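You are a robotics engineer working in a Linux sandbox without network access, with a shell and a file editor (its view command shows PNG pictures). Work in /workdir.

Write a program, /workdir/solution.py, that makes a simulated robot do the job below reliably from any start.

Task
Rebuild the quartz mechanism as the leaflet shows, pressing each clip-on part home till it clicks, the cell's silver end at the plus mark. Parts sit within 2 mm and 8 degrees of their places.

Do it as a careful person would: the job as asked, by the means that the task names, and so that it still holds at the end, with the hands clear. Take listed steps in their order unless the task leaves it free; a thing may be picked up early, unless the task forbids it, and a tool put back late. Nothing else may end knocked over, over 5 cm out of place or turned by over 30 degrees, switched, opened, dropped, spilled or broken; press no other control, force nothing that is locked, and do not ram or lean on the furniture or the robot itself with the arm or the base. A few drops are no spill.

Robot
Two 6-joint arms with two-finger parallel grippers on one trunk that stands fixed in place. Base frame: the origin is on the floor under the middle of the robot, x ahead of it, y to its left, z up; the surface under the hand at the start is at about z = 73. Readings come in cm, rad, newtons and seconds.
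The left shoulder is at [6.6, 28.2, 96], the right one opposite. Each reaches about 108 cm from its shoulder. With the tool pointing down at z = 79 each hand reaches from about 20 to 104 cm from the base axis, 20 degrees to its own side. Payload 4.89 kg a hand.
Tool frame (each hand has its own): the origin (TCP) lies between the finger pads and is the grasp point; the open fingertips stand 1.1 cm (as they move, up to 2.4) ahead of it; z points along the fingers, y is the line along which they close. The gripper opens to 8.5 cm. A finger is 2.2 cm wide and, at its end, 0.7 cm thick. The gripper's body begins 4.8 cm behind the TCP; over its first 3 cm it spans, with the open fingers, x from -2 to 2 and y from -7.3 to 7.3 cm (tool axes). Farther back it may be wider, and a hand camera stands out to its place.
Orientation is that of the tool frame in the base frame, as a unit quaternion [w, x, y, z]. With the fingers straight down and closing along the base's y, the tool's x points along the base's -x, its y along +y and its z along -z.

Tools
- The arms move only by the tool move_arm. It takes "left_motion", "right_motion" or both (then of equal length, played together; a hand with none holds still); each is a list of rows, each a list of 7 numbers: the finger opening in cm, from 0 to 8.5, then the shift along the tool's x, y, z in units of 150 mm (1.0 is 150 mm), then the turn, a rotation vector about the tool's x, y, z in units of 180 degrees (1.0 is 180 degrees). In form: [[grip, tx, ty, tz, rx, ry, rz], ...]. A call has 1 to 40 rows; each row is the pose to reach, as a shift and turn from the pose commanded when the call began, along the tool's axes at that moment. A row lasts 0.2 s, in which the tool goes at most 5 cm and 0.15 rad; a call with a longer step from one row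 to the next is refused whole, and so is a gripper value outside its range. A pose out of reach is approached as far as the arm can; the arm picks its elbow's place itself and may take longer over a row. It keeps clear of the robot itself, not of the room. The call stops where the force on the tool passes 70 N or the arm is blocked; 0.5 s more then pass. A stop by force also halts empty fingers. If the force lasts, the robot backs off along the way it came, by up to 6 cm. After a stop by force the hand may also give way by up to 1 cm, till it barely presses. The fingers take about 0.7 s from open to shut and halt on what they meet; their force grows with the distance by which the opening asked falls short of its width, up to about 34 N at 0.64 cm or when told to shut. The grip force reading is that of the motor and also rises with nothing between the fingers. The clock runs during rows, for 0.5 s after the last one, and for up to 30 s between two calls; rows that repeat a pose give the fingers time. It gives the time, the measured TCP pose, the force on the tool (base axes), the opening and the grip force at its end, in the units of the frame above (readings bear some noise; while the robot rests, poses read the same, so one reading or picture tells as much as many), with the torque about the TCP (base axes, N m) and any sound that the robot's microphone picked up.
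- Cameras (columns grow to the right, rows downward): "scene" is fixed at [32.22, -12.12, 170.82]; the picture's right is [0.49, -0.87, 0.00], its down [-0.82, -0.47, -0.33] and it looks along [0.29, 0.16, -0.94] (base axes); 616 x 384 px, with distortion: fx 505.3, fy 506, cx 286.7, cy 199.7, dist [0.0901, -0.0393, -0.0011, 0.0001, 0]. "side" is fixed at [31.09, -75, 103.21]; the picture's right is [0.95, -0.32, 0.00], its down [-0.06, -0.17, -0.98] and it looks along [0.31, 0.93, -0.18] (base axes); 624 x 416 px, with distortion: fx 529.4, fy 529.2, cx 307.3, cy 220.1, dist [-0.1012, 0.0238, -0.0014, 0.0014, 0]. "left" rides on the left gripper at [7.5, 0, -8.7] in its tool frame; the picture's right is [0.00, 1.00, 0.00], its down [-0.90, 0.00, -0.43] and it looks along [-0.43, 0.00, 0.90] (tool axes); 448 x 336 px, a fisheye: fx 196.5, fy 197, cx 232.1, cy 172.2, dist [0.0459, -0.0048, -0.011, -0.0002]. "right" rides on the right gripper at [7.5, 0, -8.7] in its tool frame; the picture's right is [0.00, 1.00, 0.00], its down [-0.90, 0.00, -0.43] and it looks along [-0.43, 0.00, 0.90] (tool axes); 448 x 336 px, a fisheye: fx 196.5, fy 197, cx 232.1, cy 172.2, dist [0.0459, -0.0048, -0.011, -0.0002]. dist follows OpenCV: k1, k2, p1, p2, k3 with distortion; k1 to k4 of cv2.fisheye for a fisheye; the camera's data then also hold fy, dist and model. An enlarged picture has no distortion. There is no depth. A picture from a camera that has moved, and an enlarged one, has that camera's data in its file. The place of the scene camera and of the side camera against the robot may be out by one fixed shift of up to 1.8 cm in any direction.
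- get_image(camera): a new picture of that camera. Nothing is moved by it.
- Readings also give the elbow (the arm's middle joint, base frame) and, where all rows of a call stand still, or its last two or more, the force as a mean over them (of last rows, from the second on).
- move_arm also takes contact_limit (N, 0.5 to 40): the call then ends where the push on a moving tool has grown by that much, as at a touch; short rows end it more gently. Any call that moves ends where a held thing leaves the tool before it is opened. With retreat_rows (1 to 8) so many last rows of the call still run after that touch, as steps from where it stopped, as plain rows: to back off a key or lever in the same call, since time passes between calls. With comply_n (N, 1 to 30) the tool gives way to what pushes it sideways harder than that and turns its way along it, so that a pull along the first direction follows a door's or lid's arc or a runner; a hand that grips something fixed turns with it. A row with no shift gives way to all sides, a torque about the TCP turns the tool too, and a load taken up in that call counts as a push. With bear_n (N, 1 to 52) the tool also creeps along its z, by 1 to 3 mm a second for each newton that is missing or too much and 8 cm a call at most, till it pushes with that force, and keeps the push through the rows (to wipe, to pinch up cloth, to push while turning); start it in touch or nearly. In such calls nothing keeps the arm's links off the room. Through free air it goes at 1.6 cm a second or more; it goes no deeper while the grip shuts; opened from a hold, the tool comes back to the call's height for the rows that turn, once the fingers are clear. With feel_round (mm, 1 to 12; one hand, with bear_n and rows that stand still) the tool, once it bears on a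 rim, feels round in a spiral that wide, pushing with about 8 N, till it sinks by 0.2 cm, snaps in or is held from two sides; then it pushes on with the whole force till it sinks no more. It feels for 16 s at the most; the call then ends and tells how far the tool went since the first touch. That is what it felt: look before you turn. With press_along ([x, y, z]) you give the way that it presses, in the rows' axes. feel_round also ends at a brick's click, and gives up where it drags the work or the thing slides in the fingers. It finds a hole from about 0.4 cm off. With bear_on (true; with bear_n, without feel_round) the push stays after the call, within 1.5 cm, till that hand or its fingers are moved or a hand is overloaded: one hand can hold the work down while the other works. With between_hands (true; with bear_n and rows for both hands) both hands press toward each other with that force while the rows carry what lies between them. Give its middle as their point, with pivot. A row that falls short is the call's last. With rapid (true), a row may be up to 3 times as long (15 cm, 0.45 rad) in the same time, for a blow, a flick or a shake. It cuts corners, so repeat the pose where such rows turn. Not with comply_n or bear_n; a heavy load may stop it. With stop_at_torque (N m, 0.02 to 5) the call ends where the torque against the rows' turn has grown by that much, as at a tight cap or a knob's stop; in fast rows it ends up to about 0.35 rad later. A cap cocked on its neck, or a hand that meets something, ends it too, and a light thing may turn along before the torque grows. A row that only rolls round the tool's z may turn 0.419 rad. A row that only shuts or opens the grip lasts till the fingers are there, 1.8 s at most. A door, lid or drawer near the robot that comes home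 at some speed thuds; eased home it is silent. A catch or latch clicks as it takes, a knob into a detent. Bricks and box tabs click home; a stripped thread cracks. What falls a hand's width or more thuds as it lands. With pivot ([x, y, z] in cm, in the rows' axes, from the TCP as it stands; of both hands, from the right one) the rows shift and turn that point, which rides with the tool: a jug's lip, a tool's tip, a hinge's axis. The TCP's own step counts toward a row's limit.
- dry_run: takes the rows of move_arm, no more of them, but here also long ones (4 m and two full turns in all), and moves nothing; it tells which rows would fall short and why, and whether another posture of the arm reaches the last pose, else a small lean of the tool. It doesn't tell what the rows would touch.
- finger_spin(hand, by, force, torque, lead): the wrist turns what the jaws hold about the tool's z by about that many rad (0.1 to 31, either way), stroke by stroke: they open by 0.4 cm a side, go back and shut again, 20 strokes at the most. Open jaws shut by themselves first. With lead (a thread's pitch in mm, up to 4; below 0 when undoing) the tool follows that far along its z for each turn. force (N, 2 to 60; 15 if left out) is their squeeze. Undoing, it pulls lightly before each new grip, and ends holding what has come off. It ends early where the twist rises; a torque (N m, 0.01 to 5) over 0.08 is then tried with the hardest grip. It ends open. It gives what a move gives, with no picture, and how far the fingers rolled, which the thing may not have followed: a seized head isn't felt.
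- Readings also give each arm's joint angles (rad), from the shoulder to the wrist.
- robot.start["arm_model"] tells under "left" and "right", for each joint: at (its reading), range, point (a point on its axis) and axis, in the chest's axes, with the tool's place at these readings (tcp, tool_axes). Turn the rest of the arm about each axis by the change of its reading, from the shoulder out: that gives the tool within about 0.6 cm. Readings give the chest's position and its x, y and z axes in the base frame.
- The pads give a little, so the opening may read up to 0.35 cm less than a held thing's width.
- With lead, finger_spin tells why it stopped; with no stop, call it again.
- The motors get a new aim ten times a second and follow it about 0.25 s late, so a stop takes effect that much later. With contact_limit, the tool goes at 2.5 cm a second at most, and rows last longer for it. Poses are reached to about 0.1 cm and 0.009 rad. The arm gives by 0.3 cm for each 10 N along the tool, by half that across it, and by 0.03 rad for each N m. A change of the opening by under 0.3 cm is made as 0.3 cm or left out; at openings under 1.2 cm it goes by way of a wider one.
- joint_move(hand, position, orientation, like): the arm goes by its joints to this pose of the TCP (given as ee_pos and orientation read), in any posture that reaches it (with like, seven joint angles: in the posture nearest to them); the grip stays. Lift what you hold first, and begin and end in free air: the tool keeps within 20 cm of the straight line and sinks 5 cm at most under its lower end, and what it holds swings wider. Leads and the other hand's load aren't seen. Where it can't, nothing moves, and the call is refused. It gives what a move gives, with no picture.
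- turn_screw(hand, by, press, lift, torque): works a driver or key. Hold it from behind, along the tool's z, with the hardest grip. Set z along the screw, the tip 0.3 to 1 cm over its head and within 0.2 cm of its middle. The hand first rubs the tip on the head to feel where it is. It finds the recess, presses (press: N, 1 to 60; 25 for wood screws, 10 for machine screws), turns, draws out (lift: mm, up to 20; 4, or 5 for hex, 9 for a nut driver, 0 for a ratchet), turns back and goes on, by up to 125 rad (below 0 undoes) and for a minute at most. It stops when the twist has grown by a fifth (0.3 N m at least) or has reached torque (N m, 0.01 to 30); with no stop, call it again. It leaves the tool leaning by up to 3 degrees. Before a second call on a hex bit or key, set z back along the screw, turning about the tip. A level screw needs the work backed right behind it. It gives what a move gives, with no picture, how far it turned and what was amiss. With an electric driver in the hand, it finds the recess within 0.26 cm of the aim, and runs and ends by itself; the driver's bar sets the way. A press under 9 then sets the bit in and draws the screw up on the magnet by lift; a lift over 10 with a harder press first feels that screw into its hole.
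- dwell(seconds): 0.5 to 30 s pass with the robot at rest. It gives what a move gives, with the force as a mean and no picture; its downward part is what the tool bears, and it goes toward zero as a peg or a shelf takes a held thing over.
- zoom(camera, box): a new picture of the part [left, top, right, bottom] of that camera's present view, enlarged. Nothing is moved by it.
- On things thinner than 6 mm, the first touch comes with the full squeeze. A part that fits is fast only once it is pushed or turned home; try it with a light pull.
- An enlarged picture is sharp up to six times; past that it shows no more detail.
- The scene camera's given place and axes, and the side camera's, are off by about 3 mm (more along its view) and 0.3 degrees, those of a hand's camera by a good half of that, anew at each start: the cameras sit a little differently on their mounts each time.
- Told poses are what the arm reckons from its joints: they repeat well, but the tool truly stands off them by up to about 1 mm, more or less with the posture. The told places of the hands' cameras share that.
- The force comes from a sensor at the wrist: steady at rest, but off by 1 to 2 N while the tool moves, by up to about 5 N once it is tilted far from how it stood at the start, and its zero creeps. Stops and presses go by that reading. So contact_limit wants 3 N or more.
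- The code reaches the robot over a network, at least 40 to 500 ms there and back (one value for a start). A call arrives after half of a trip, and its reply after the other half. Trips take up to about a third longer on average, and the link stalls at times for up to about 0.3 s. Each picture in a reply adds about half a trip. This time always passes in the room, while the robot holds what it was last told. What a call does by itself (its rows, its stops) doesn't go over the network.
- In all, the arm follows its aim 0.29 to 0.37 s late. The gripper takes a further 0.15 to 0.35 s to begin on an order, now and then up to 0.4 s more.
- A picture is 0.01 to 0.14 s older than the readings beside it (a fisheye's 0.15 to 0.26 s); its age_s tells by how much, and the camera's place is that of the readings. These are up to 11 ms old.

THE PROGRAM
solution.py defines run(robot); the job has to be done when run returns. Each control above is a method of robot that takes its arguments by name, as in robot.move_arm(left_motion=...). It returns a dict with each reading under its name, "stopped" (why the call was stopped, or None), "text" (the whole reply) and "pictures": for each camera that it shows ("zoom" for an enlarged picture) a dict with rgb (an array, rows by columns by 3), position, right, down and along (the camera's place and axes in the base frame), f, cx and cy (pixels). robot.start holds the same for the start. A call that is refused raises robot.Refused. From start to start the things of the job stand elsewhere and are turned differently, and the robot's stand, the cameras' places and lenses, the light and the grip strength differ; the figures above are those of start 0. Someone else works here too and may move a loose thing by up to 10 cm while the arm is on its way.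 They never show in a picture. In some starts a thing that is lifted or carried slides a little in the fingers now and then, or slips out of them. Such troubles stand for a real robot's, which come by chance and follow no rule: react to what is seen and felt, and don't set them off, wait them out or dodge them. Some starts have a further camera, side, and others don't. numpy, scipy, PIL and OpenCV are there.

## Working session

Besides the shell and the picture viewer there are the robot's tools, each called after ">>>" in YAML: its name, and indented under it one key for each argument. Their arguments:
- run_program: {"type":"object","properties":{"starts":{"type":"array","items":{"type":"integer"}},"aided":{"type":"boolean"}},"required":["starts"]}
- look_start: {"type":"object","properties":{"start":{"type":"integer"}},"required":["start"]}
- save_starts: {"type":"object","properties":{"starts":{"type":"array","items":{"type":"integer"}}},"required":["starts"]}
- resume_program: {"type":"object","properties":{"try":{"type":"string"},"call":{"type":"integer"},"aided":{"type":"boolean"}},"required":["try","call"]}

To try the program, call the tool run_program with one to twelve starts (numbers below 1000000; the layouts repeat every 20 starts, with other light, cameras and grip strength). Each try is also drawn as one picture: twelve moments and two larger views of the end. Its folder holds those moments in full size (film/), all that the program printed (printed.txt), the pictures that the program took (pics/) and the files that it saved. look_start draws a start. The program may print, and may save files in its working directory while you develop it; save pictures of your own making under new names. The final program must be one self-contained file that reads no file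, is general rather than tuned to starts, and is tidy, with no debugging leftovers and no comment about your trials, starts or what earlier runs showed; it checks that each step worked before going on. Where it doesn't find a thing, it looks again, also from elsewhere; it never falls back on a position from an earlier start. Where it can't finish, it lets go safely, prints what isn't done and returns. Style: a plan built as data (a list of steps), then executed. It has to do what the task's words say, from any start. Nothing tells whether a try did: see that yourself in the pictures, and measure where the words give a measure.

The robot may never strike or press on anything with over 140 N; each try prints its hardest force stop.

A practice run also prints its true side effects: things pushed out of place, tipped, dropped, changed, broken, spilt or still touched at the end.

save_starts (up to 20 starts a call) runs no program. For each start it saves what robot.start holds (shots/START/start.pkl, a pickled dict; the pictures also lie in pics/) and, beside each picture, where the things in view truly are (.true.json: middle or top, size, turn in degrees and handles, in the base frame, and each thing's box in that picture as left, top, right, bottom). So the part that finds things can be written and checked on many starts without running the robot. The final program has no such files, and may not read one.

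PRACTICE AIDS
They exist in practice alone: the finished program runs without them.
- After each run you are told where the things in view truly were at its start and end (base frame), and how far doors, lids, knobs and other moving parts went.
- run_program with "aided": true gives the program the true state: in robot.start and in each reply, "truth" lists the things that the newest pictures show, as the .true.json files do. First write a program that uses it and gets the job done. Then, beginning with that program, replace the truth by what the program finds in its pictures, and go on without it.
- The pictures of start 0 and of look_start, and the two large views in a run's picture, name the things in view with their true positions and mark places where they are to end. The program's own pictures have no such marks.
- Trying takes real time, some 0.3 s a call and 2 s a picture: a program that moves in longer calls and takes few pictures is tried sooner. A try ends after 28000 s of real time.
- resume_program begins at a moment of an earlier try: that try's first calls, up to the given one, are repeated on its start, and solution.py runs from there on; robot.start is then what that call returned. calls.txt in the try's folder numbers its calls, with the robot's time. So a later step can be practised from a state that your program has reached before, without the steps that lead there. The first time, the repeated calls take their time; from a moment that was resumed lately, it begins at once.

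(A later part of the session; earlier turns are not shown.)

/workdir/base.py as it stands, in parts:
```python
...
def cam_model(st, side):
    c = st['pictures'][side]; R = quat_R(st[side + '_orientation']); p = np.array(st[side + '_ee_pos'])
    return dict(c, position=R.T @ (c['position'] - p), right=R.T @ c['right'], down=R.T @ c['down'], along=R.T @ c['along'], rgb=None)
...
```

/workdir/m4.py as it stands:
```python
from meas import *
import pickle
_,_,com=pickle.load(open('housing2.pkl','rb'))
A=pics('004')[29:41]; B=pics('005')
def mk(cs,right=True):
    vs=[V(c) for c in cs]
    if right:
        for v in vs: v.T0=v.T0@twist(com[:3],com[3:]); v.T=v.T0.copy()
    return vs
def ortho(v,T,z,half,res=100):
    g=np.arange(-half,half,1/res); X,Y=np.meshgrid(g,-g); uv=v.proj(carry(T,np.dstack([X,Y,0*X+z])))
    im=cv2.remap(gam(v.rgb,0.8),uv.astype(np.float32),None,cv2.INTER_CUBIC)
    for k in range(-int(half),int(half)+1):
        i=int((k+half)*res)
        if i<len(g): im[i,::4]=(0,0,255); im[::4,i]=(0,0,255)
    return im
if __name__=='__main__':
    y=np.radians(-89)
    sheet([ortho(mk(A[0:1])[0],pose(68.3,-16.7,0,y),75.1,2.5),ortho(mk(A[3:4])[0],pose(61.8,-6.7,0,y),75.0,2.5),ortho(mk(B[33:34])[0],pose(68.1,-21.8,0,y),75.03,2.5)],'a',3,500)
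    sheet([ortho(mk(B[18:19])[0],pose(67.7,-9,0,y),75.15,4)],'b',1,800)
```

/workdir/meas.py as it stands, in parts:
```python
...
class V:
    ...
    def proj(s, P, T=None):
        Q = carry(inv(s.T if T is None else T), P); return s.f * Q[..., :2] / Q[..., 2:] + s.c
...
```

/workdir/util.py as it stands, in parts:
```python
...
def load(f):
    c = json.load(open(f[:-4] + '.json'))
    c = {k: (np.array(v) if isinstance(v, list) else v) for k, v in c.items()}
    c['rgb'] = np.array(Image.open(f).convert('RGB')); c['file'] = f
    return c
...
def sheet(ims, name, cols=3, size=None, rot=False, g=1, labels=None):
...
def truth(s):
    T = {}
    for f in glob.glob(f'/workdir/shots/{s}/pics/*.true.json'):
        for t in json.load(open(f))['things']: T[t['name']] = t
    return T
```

View /workdir/v/a.png

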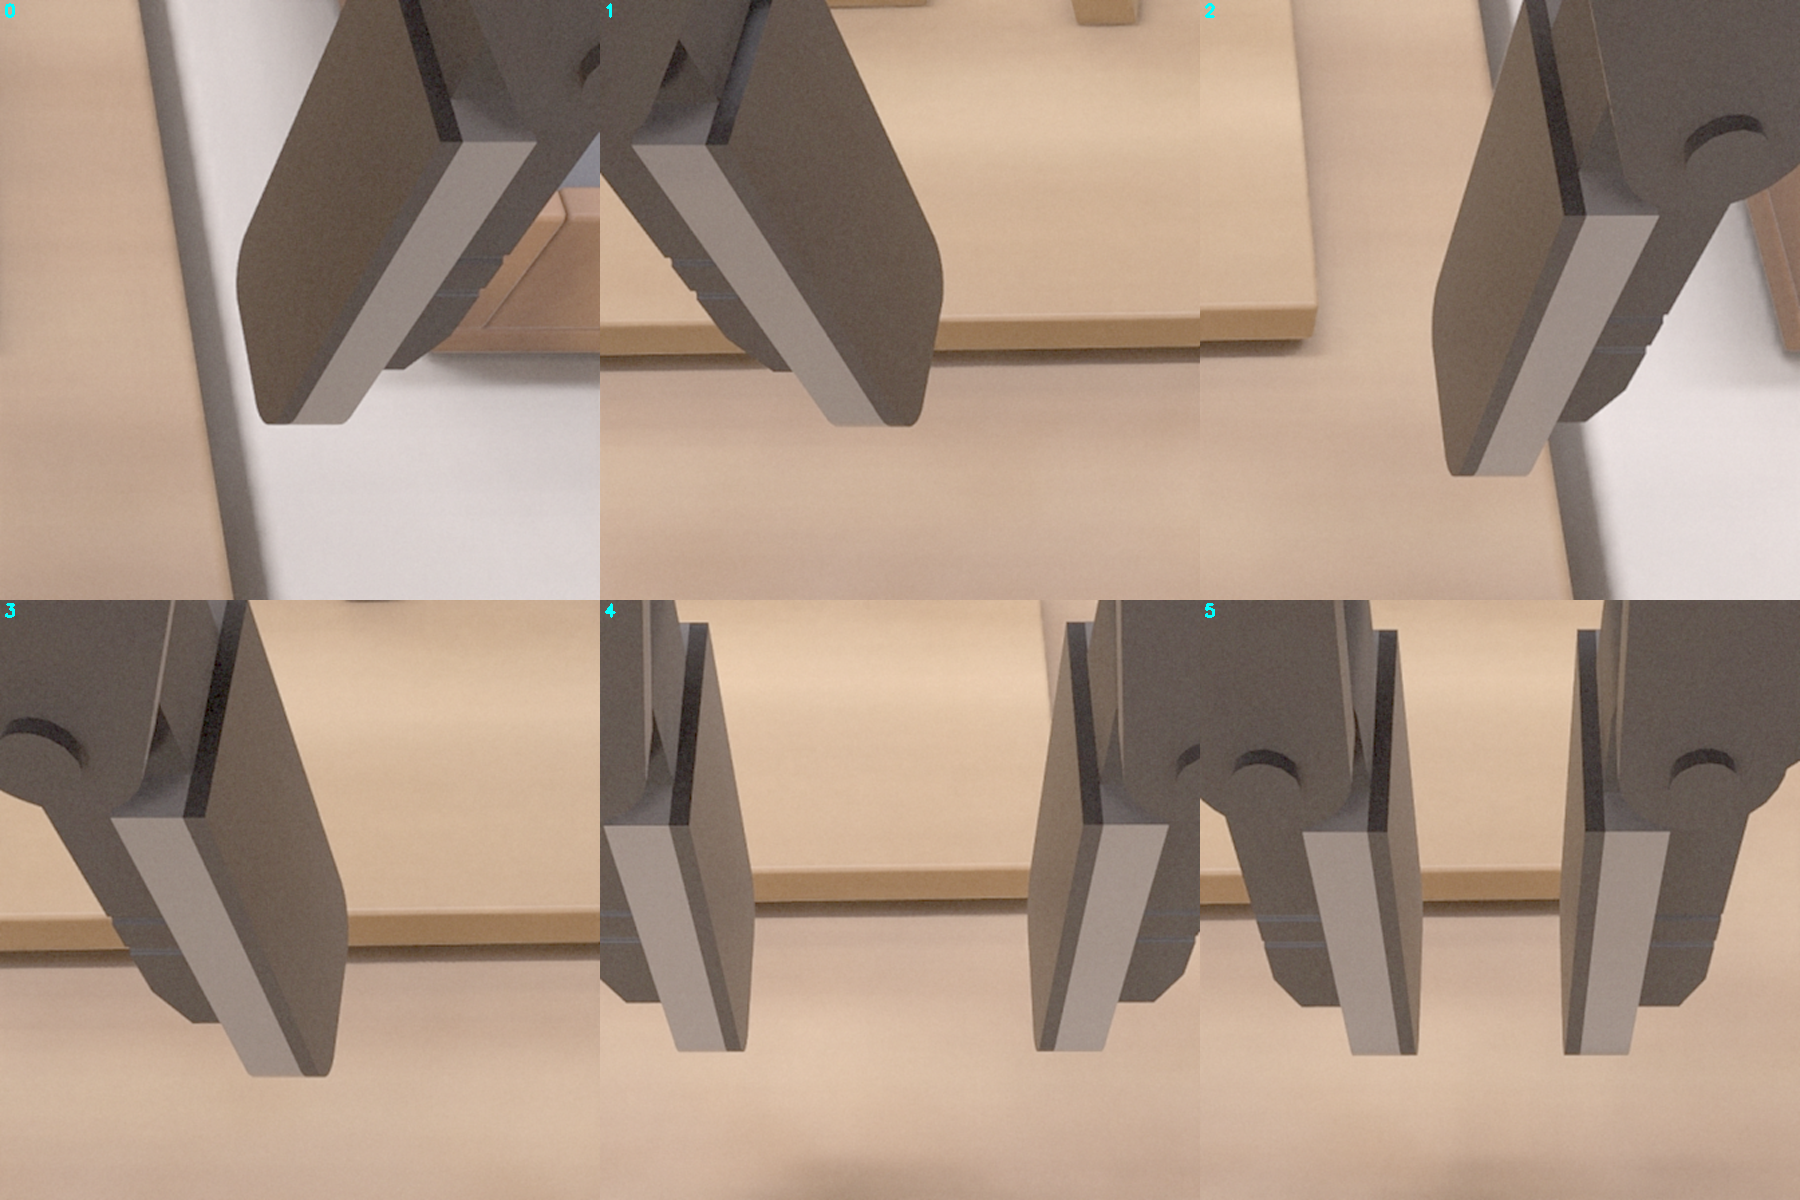

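```bash
cd /workdir && cat m2.py m3.py m6.py | cut -c1-420; python3 -c "
import pickle,numpy as np
p,T,c=pickle.load(open('housing2.pkl','rb')); print({k:round(float(v),3) for k,v in p.items()}); print(T,c)
from util import *
for s in range(20):
    st=pickle.load(open(f'shots/{s}/start.pkl','rb')); t=truth(s)
    import base
    m=base.cam_model(st,'right'); l=base.cam_model(st,'left')
    print(s,[t[k]['foot_top_z'][0] for k in ('rotor','stator plate') if k in t], m['position'].round(2),m['along'].round(3),l['position'].round(2),l['along'].round(3),m['f'],l['f'],st['right_ee_pos'],st['left_ee_pos'],st['chest position'])
"
```

```text
from meas import *
views=[V(c) for c in pics('004')[:29]]
par=dict(W=5.05,H=4.8,rim=0.3,wall=0.2,div0=0.85,div1=1.05,divz=0.3,pinr=0.11,pinz=1.75,tip=0.16,tipr=0.04,bossr=0.26,gz=3.35,
 rotorx=-2.7,rotory=-2.55,whitex=-1.7,whitey=-1.35,yellowx=-0.28,yellowy=-2.35,bluex=0.98,bluey=-1.29,redx=2.29,redy=-2.59,greenx=2.89,greeny=-0.38,
 whiteb=0.25,yellowb=0.48,blueb=0.7,redb=0.93,greenb=0.93,p1x=-2.0,p1y=-4.0,p2x=4.0,p2y=-4.0,p3x=-0.3,p3y=-0.15,pr=0.28,pz=1.88,ppr=0.145,ppz=2.23,
 pgx=-3.9,pg1=-3.0,pg2=0,pgr=0.145,pgz=0.72,cx=4.62,cy1=-4.35,cy2=0.68,cr=0.19,cz=1.03,hx=0.8,hy=5.3,hr=0.16,hz=0.58,tabx=1.38,taby=5.8,tabz=0.1,
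 sx0=-2.83,sx1=1.43,sy0=0.33,sy1=0.88,sz=0.45,six0=-2.65,six1=1.25,siy0=0.48,siy1=0.72,kx0=2.38,kx1=2.98,ky0=2.44,ky1=4.14,kz=0.42,kix0=2.57,kix1=2.79,kiy0=2.63,kiy1=3.95,
 clx0=1.52,clx1=1.88,cly0=2.3,cly1=2.55,cly2=4.1,cly3=4.35,clz=1.15,sadz=0.35,plx=3.89,ply=3.37,pll=0.36,plw=0.05,mx=-3.9,my=3.57,ml=0.34,mw=0.17)
def build(p):
    globals().update(p)
    def pin(x,y,r,z0,z1,tip=tip,tr=tipr): return [Post(x,y,r,z0,z1-tip,rims=(0,)),Post(x,y,r,z1-tip,z1,top=tr,rims=(1,))]
    S=[box(-W,W,-H,H,rim,rim),box(-W+wall,W-wall,-H+wall,H-wall,rim,rim),box(-W+wall,W-wall,div0,div1,0,divz)]
    S+=pin(rotorx,rotory,pinr,0,pinz)
    for n in ('white','yellow','blue','red','green'):
        x,y,b=p[n+'x'],p[n+'y'],p[n+'b']; S+=[Post(x,y,bossr,0,b)]+pin(x,y,pinr,b,gz if n=='green' else pinz)
    for x,y in ((p1x,p1y),(p2x,p2y),(p3x,p3y)): S+=[Post(x,y,pr,0,pz)]+pin(x,y,ppr,pz,ppz,tr=0.06)
    for y in (pg1,pg2): S+=pin(pgx,y,pgr,0,pgz,tr=0.06)
    for s in (-1,1):
        for y in (cy1,cy2): S+=pin(s*cx,y,cr,0,cz,tr=0.08)
        S+=pin(s*hx,hy,hr,tabz,hz,tr=0.06)
        S+=[box(*sorted((s*kx0,s*kx1)),ky0,ky1,0,kz),box(*sorted((s*kix0,s*kix1)),kiy0,kiy1,kz,kz)]
        a=sorted((s*clx0,s*clx1)); S+=[box(*a,cly0,cly1,0,clz),box(*a,cly2,cly3,0,clz),box(*a,cly1,cly2,0,sadz)]
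    S+=[box(-tabx,tabx,H,taby,tabz,tabz),box(sx0,sx1,sy0,sy1,0,sz),box(six0,six1,siy0,siy1,sz,sz)]
    a,b=pll,plw
    S+=[Prism(np.array([(a,-b),(a,b),(b,b),(b,a),(-b,a),(-b,b),(-a,b),(-a,-b),(-b,-b),(-b,-a),(b,-a),(b,-b)])+(plx,ply),0,0),box(mx-ml,mx+ml,my-mw,my+mw,0,0)]
    return S
if __name__=='__main__':
    T=pose(64.048,7.867,74.52,-np.pi/2)
    par,T,com,cam=fit(build,par,[],views,T,ks=(12,10,8,6,4))
    print(T[:3,3],np.degrees(yaw_of(T)),com.round(4)); print(cam.round(4))
    par,T,com,cam=fit(build,par,list(par),views,T,ks=(12,10,8,6,4,4,3,3,2.5,2.5,2))
    print(T[:3,3],np.degrees(yaw_of(T)),com.round(4)); print(cam.round(4))
    print({k:round(float(v),3) for k,v in par.items()})
    import pickle; pickle.dump((par,T,com),open('housing.pkl','wb'))
    sheet([draw(views[i],build(par),T) for i in (12,9,15,18)],'a',2,rot=True)
from m2 import *
import pickle
par,T,com=pickle.load(open('housing.pkl','rb'))
par.update(plx=3.9,ply=3.37,pll=0.355,plw=0.062,div0=0.92,div1=1.08,sy1=0.92,siy0=0.5,siy1=0.75,kiy0=2.65,sadz=0.3,tipr=0.04,pinz=1.83)
_b=build
def build2(p):
    S=_b(p); W,H,rim,wall=p['W'],p['H'],p['rim'],p['wall']
    return S+[box(-W+wall,W-wall,-H+0.02,-H+wall,0,rim,foot=False),box(-W+wall,W-wall,H-wall,H-0.02,0,rim,foot=False)][:0]
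for v in views: v.T0=v.T0@twist(com[:3],com[3:])
par,T,c2,cam=fit(build2,par,[],views,T,ks=(5,4,3))
par,T,c2,cam=fit(build2,par,[k for k in par if k not in('tipr',)],views,T,ks=(4,3,3,2.5,2,2,2),csig=(0.02,0.0005))
print(T[:3,3],np.degrees(yaw_of(T)),(com+c2).round(4)); print(cam.round(4))
print({k:round(float(v),3) for k,v in par.items()})
pickle.dump((par,T,com+c2),open('housing2.pkl','wb'))
from m4 import *
out=[]
def teeth(n,rt,rr,wt,wr):
    a=(np.arange(n)[:,None]+np.array([-wr,-wt,wt,wr]))*2*np.pi/n; r=np.array([rr,rt,rt,rr])
    return np.column_stack([(r*np.cos(a)).ravel(),(r*np.sin(a)).ravel()])
for name,vs,P,R,h,pin in [('white',mk(A[9:12]),(57.85,-.3,72.95),1.25,1.6,1),('yellow',mk(B[0:3],0),(67,23.9,73),1.45,1.37,1),('blue',mk(B[3:6],0),(55.5,31.6,74.87),1.35,1.13,1),('red',mk(B[6:9],0),(58.9,21.1,74.87),1.55,.92,0),('green',mk(B[9:12],0),(51.9,24.6,74.87),.85,.92,0)]:
    def g0(p):
        globals().update(p); return [Post(0,0,r,0,.17,rims=(1,)),Post(0,0,hr,.4 if pin else .15,hz,bore=b,rims=(1,))]
    p0=dict(r=R-.05,hr=.28,hz=h-.03,b=.14); T=pose(*P)
    for v in vs:  # 2D shift search
        E=all_edges(g0(p0),carry(inv(T),v.T[:3,3]),.03); Pw=carry(T,E[:,:3]); ok=~hidden(Pw,v.T[:3,3],[(g0(p0),T)]); uv=v.proj(Pw[ok]); t=unit(v.proj(Pw[ok]+1e-3*E[ok,3:])-uv)
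        im=cv2.GaussianBlur(v.im,(0,0),2); gx,gy=cv2.Sobel(im,-1,1,0),cv2.Sobel(im,-1,0,1)
        best=max((np.sqrt(norm(gx[(q:=np.round(uv+(a,b)).astype(int))[:,1],q[:,0]]*t[:,1:]-gy[q[:,1],q[:,0]]*t[:,:1],axis=1)).mean(),a,b) for a in range(-30,31) for b in range(-30,31))
        d=norm(v.T[:3,3]-P); v.T0=v.T0@twist((-best[1]*d/v.f,-best[2]*d/v.f,0)); v.T=v.T0.copy()
    a=np.linspace(0,2*np.pi,720,endpoint=False)
    def ring(r): return cv2.remap(vs[0].im,vs[0].proj(carry(T,np.column_stack([r*np.cos(a),r*np.sin(a),0*a+.17])))[None].astype(np.float32),None,cv2.INTER_LINEAR)[0]
    F=np.fft.rfft(-norm(ring(R-.05)-ring(R-.35),axis=1)); n=np.abs(F[15:60]).argmax()+15; ph=-np.angle(F[n])/n; print(name,n)
    def g1(p):
        globals().update(p); return [Prism(teeth(n,rt,rr,wt,wr),0,t,holes=[(0,0,ri)]),Post(0,0,hr,.4 if pin else t,hz,bore=b,rims=(1,) if pin else (0,1))]
    par=dict(rt=R,rr=R-.13,wt=.13,wr=.35,t=.17,hr=.28,hz=h-.03,b=.14,ri=R-.28); T=T@pose(yaw=ph)
    for v in vs: 
        _,_,_,cam=fit(g1,par,[],[v],T,ks=(3,3,3),common=False,psig=[1e-5]*5+[.02],csig=(.1,1e-5),step=.06); v.T0=v.T.copy()
    par,T,_,cam=fit(g1,par,[k for k in par ],vs,T,ks=(3,3,2.5,2,2,2),common=False,psig=[1,1,.02,1e-5,1e-5,1],csig=(.03,1e-5),step=.06)
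    print(name,{k:round(float(v),3) for k,v in par.items()})
    out.append(draw(vs[1],g1(par),T,3)[372:972,372:972])
sheet(out,'a',3,600,rot=True)
{'W': 5.041, 'H': 4.794, 'rim': 0.387, 'wall': 0.227, 'div0': 0.909, 'div1': 1.064, 'divz': 0.401, 'pinr': 0.122, 'pinz': 1.8, 'tip': 0.209, 'tipr': 0.04, 'bossr': 0.28, 'gz': 3.4, 'rotorx': -2.7, 'rotory': -2.541, 'whitex': -1.699, 'whitey': -1.35, 'yellowx': -0.269, 'yellowy': -2.351, 'bluex': 0.992, 'bluey': -1.29, 'redx': 2.302, 'redy': -2.6, 'greenx': 2.901, 'greeny': -0.379, 'whiteb': 0.294, 'yellowb': 0.514, 'blueb': 0.735, 'redb': 0.956, 'greenb': 0.957, 'p1x': -1.999, 'p1y': -4.042, 'p2x': 4.007, 'p2y': -4.04, 'p3x': -0.299, 'p3y': -0.138, 'pr': 0.3, 'pz': 1.935, 'ppr': 0.147, 'ppz': 2.365, 'pgx': -3.9, 'pg1': -3.043, 'pg2': 0.009, 'pgr': 0.149, 'pgz': 0.814, 'cx': 4.629, 'cy1': -4.373, 'cy2': 0.69, 'cr': 0.197, 'cz': 1.104, 'hx': 0.799, 'hy': 5.355, 'hr': 0.175, 'hz': 0.604, 'tabx': 1.39, 'taby': 5.825, 'tabz': 0.004, 'sx0': -2.842, 'sx1': 1.445, 'sy0': 0.33, 'sy1': 0.917, 'sz': 0.476, 'six0': -2.653, 'six1': 1.253, 'siy0': 0.492, 'siy1': 0.747, 'kx0': 2.398, 'kx1': 2.985, 'ky0': 2.465, 'ky1': 4.154, 'kz': 0.489, 'kix0': 2.583, 'kix1': 2.801, 'kiy0': 2.667, 'kiy1': 3.951, 'clx0': 1.514, 'clx1': 1.888, 'cly0': 2.272, 'cly1': 2.534, 'cly2': 4.084, 'cly3': 4.347, 'clz': 1.245, 'sadz': 0.493, 'plx': 3.897, 'ply': 3.386, 'pll': 0.357, 'plw': 0.08, 'mx': -3.911, 'my': 3.586, 'ml': 0.331, 'mw': 0.159}
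[[-1.85891557e-04  9.99999983e-01 -1.24655263e-07  6.40298452e+01]
 [-9.99999983e-01 -1.85891557e-04  1.54597830e-07  7.78526020e+00]
 [ 1.54574655e-07  1.24684000e-07  1.00000000e+00  7.44591188e+01]
 [ 0.00000000e+00  0.00000000e+00  0.00000000e+00  1.00000000e+00]] [-1.26868261e-01 -2.07365677e-02  1.76016967e-02 -9.85831314e-05
  2.12531392e-03  1.90914387e-03]
0 [73.0, 74.9] [ 7.54 -0.01 -8.69] [-0.43   0.001  0.903] [ 7.47  0.06 -8.69] [-0.429 -0.     0.903] 196.5 196.5 [59.66, -18.59, 105.96] [55.01, 30.78, 103.17] [-0.01, 0.01, 95.99]
1 [73.0, 74.9] [ 7.47  0.02 -8.69] [-0.43  -0.     0.903] [ 7.45 -0.01 -8.69] [-0.43  -0.001  0.903] 196.5 196.5 [64.86, -25.75, 104.62] [70.0, 32.81, 104.62] [0.0, -0.01, 96.01]
2 [73.0, 74.9] [ 7.49  0.03 -8.69] [-0.43  -0.002  0.903] [ 7.52 -0.04 -8.68] [-0.431 -0.002  0.902] 196.5 196.5 [63.75, -31.81, 103.33] [53.66, 16.07, 101.91] [-0.0, 0.01, 96.01]
3 [73.0, 74.9] [ 7.51 -0.05 -8.69] [-0.431 -0.001  0.902] [ 7.57 -0.01 -8.69] [-0.431 -0.002  0.902] 196.5 196.5 [65.25, -42.16, 98.5] [51.97, 21.02, 106.67] [-0.02, -0.02, 95.99]
4 [73.0, 74.9] [ 7.44  0.02 -8.66] [-0.43   0.001  0.903] [ 7.51 -0.05 -8.71] [-0.431 -0.001  0.902] 196.5 196.5 [54.89, -11.23, 101.44] [53.65, 28.98, 107.53] [-0.01, -0.01, 96.0]
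5 [73.0, 74.9] [ 7.53 -0.03 -8.7 ] [-0.431  0.002  0.902] [ 7.63  0.07 -8.65] [-0.433  0.002  0.902] 196.5 196.5 [62.58, -26.64, 106.36] [65.73, 36.86, 102.72] [-0.0, -0.02, 96.0]
6 [73.0, 74.9] [ 7.57 -0.02 -8.69] [-0.43   0.     0.903] [ 7.47  0.09 -8.7 ] [-0.428 -0.001  0.904] 196.5 196.5 [52.88, -18.59, 107.27] [66.24, 39.5, 107.65] [0.01, 0.01, 95.99]
7 [73.0, 74.9] [ 7.56 -0.04 -8.69] [-0.43  -0.     0.903] [ 7.54  0.04 -8.69] [-0.43   0.     0.903] 196.5 196.5 [52.42, -19.88, 107.21] [62.29, 19.64, 101.13] [-0.0, 0.01, 96.01]
8 [73.0, 74.9] [ 7.54  0.03 -8.66] [-0.432  0.     0.902] [ 7.41  0.04 -8.69] [-0.431 -0.     0.903] 196.5 196.5 [55.39, -28.51, 107.18] [52.5, 19.6, 105.61] [-0.01, -0.01, 96.02]
9 [73.0, 74.9] [ 7.47 -0.07 -8.67] [-0.43   0.     0.903] [ 7.59  0.   -8.69] [-0.431 -0.     0.902] 196.5 196.5 [55.22, -9.44, 98.38] [60.53, 33.86, 104.73] [-0.03, -0.0, 96.01]
10 [73.0, 74.9] [ 7.51 -0.06 -8.68] [-0.431 -0.002  0.902] [ 7.6   0.01 -8.7 ] [-0.431 -0.001  0.902] 196.5 196.5 [57.51, -42.4, 104.45] [54.06, 14.82, 105.25] [-0.0, -0.01, 95.98]
11 [73.0, 74.9] [ 7.46 -0.03 -8.71] [-0.431  0.001  0.902] [ 7.55 -0.05 -8.67] [-0.431  0.001  0.902] 196.5 196.5 [71.38, -32.44, 99.68] [54.75, 25.46, 103.14] [-0.0, 0.01, 96.0]
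12 [73.0, 74.9] [ 7.54 -0.04 -8.68] [-0.428 -0.002  0.904] [ 7.53  0.05 -8.71] [-0.428 -0.001  0.904] 196.5 196.5 [66.09, -37.23, 98.6] [59.23, 21.47, 105.95] [-0.01, 0.0, 96.0]
13 [73.0, 74.9] [ 7.55  0.01 -8.68] [-0.431 -0.     0.902] [ 7.44  0.06 -8.69] [-0.43  -0.002  0.903] 196.5 196.5 [61.92, -21.27, 106.89] [52.43, 19.87, 102.04] [0.01, 0.01, 95.99]
14 [73.0, 74.9] [ 7.52 -0.05 -8.68] [-0.43  -0.001  0.903] [ 7.59  0.01 -8.68] [-0.43  -0.002  0.903] 196.5 196.5 [54.83, -11.85, 102.12] [68.45, 39.04, 98.52] [0.02, 0.01, 96.01]
15 [73.0, 74.9] [ 7.48 -0.03 -8.66] [-0.43  -0.002  0.903] [ 7.55 -0.01 -8.71] [-0.431 -0.002  0.902] 196.5 196.5 [59.83, -33.84, 103.17] [61.71, 24.08, 100.42] [-0.0, -0.01, 96.01]
16 [73.0, 74.9] [ 7.53  0.07 -8.69] [-0.43   0.001  0.903] [ 7.44 -0.02 -8.69] [-0.43   0.002  0.903] 196.5 196.5 [59.12, -18.7, 98.55] [59.31, 26.13, 100.49] [-0.02, 0.0, 95.99]
17 [73.0, 74.9] [ 7.55  0.   -8.69] [-0.43   0.     0.903] [ 7.45  0.07 -8.69] [-0.431  0.001  0.903] 196.5 196.5 [62.39, -41.3, 98.46] [54.08, 14.52, 106.04] [0.01, -0.0, 96.0]
18 [73.0, 74.9] [ 7.48  0.04 -8.68] [-0.43  -0.     0.903] [ 7.45 -0.06 -8.68] [-0.43   0.001  0.903] 196.5 196.5 [54.16, -29.22, 102.14] [52.72, 19.0, 106.24] [-0.01, 0.02, 96.0]
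19 [73.0, 74.9] [ 7.53  0.04 -8.7 ] [-0.428 -0.001  0.904] [ 7.43  0.03 -8.71] [-0.428 -0.     0.904] 196.5 196.5 [54.29, -13.9, 101.65] [55.59, 35.42, 104.35] [-0.01, 0.0, 95.99]
```

```bash
cd /workdir && python3 - <<'E'
from m4 import *
y=np.radians(-89)
def crop(v,P,half,sc=3):
    u=v.proj(np.array([P]))[0].astype(int); h=half
    im=np.pad(v.rgb,((h,h),(h,h),(0,0))); return im[u[1]:u[1]+2*h,u[0]:u[0]+2*h]
ims=[c['rgb'] for c in A[0:6]]+[B[i]['rgb'] for i in (15,16,17,18,19,20,21,22,23,24,25,26,33,34,35,27,28,29)]
sheet(ims,'a',6,330,rot=True,g=0.8)
E
head -5 runs/007*/calls.txt | cut -c1-300
```

```text
1 2.4 s move_arm
2 4.5 s move_arm
3 5.0 s zoom
4 5.7 s zoom
5 8.4 s move_arm
```

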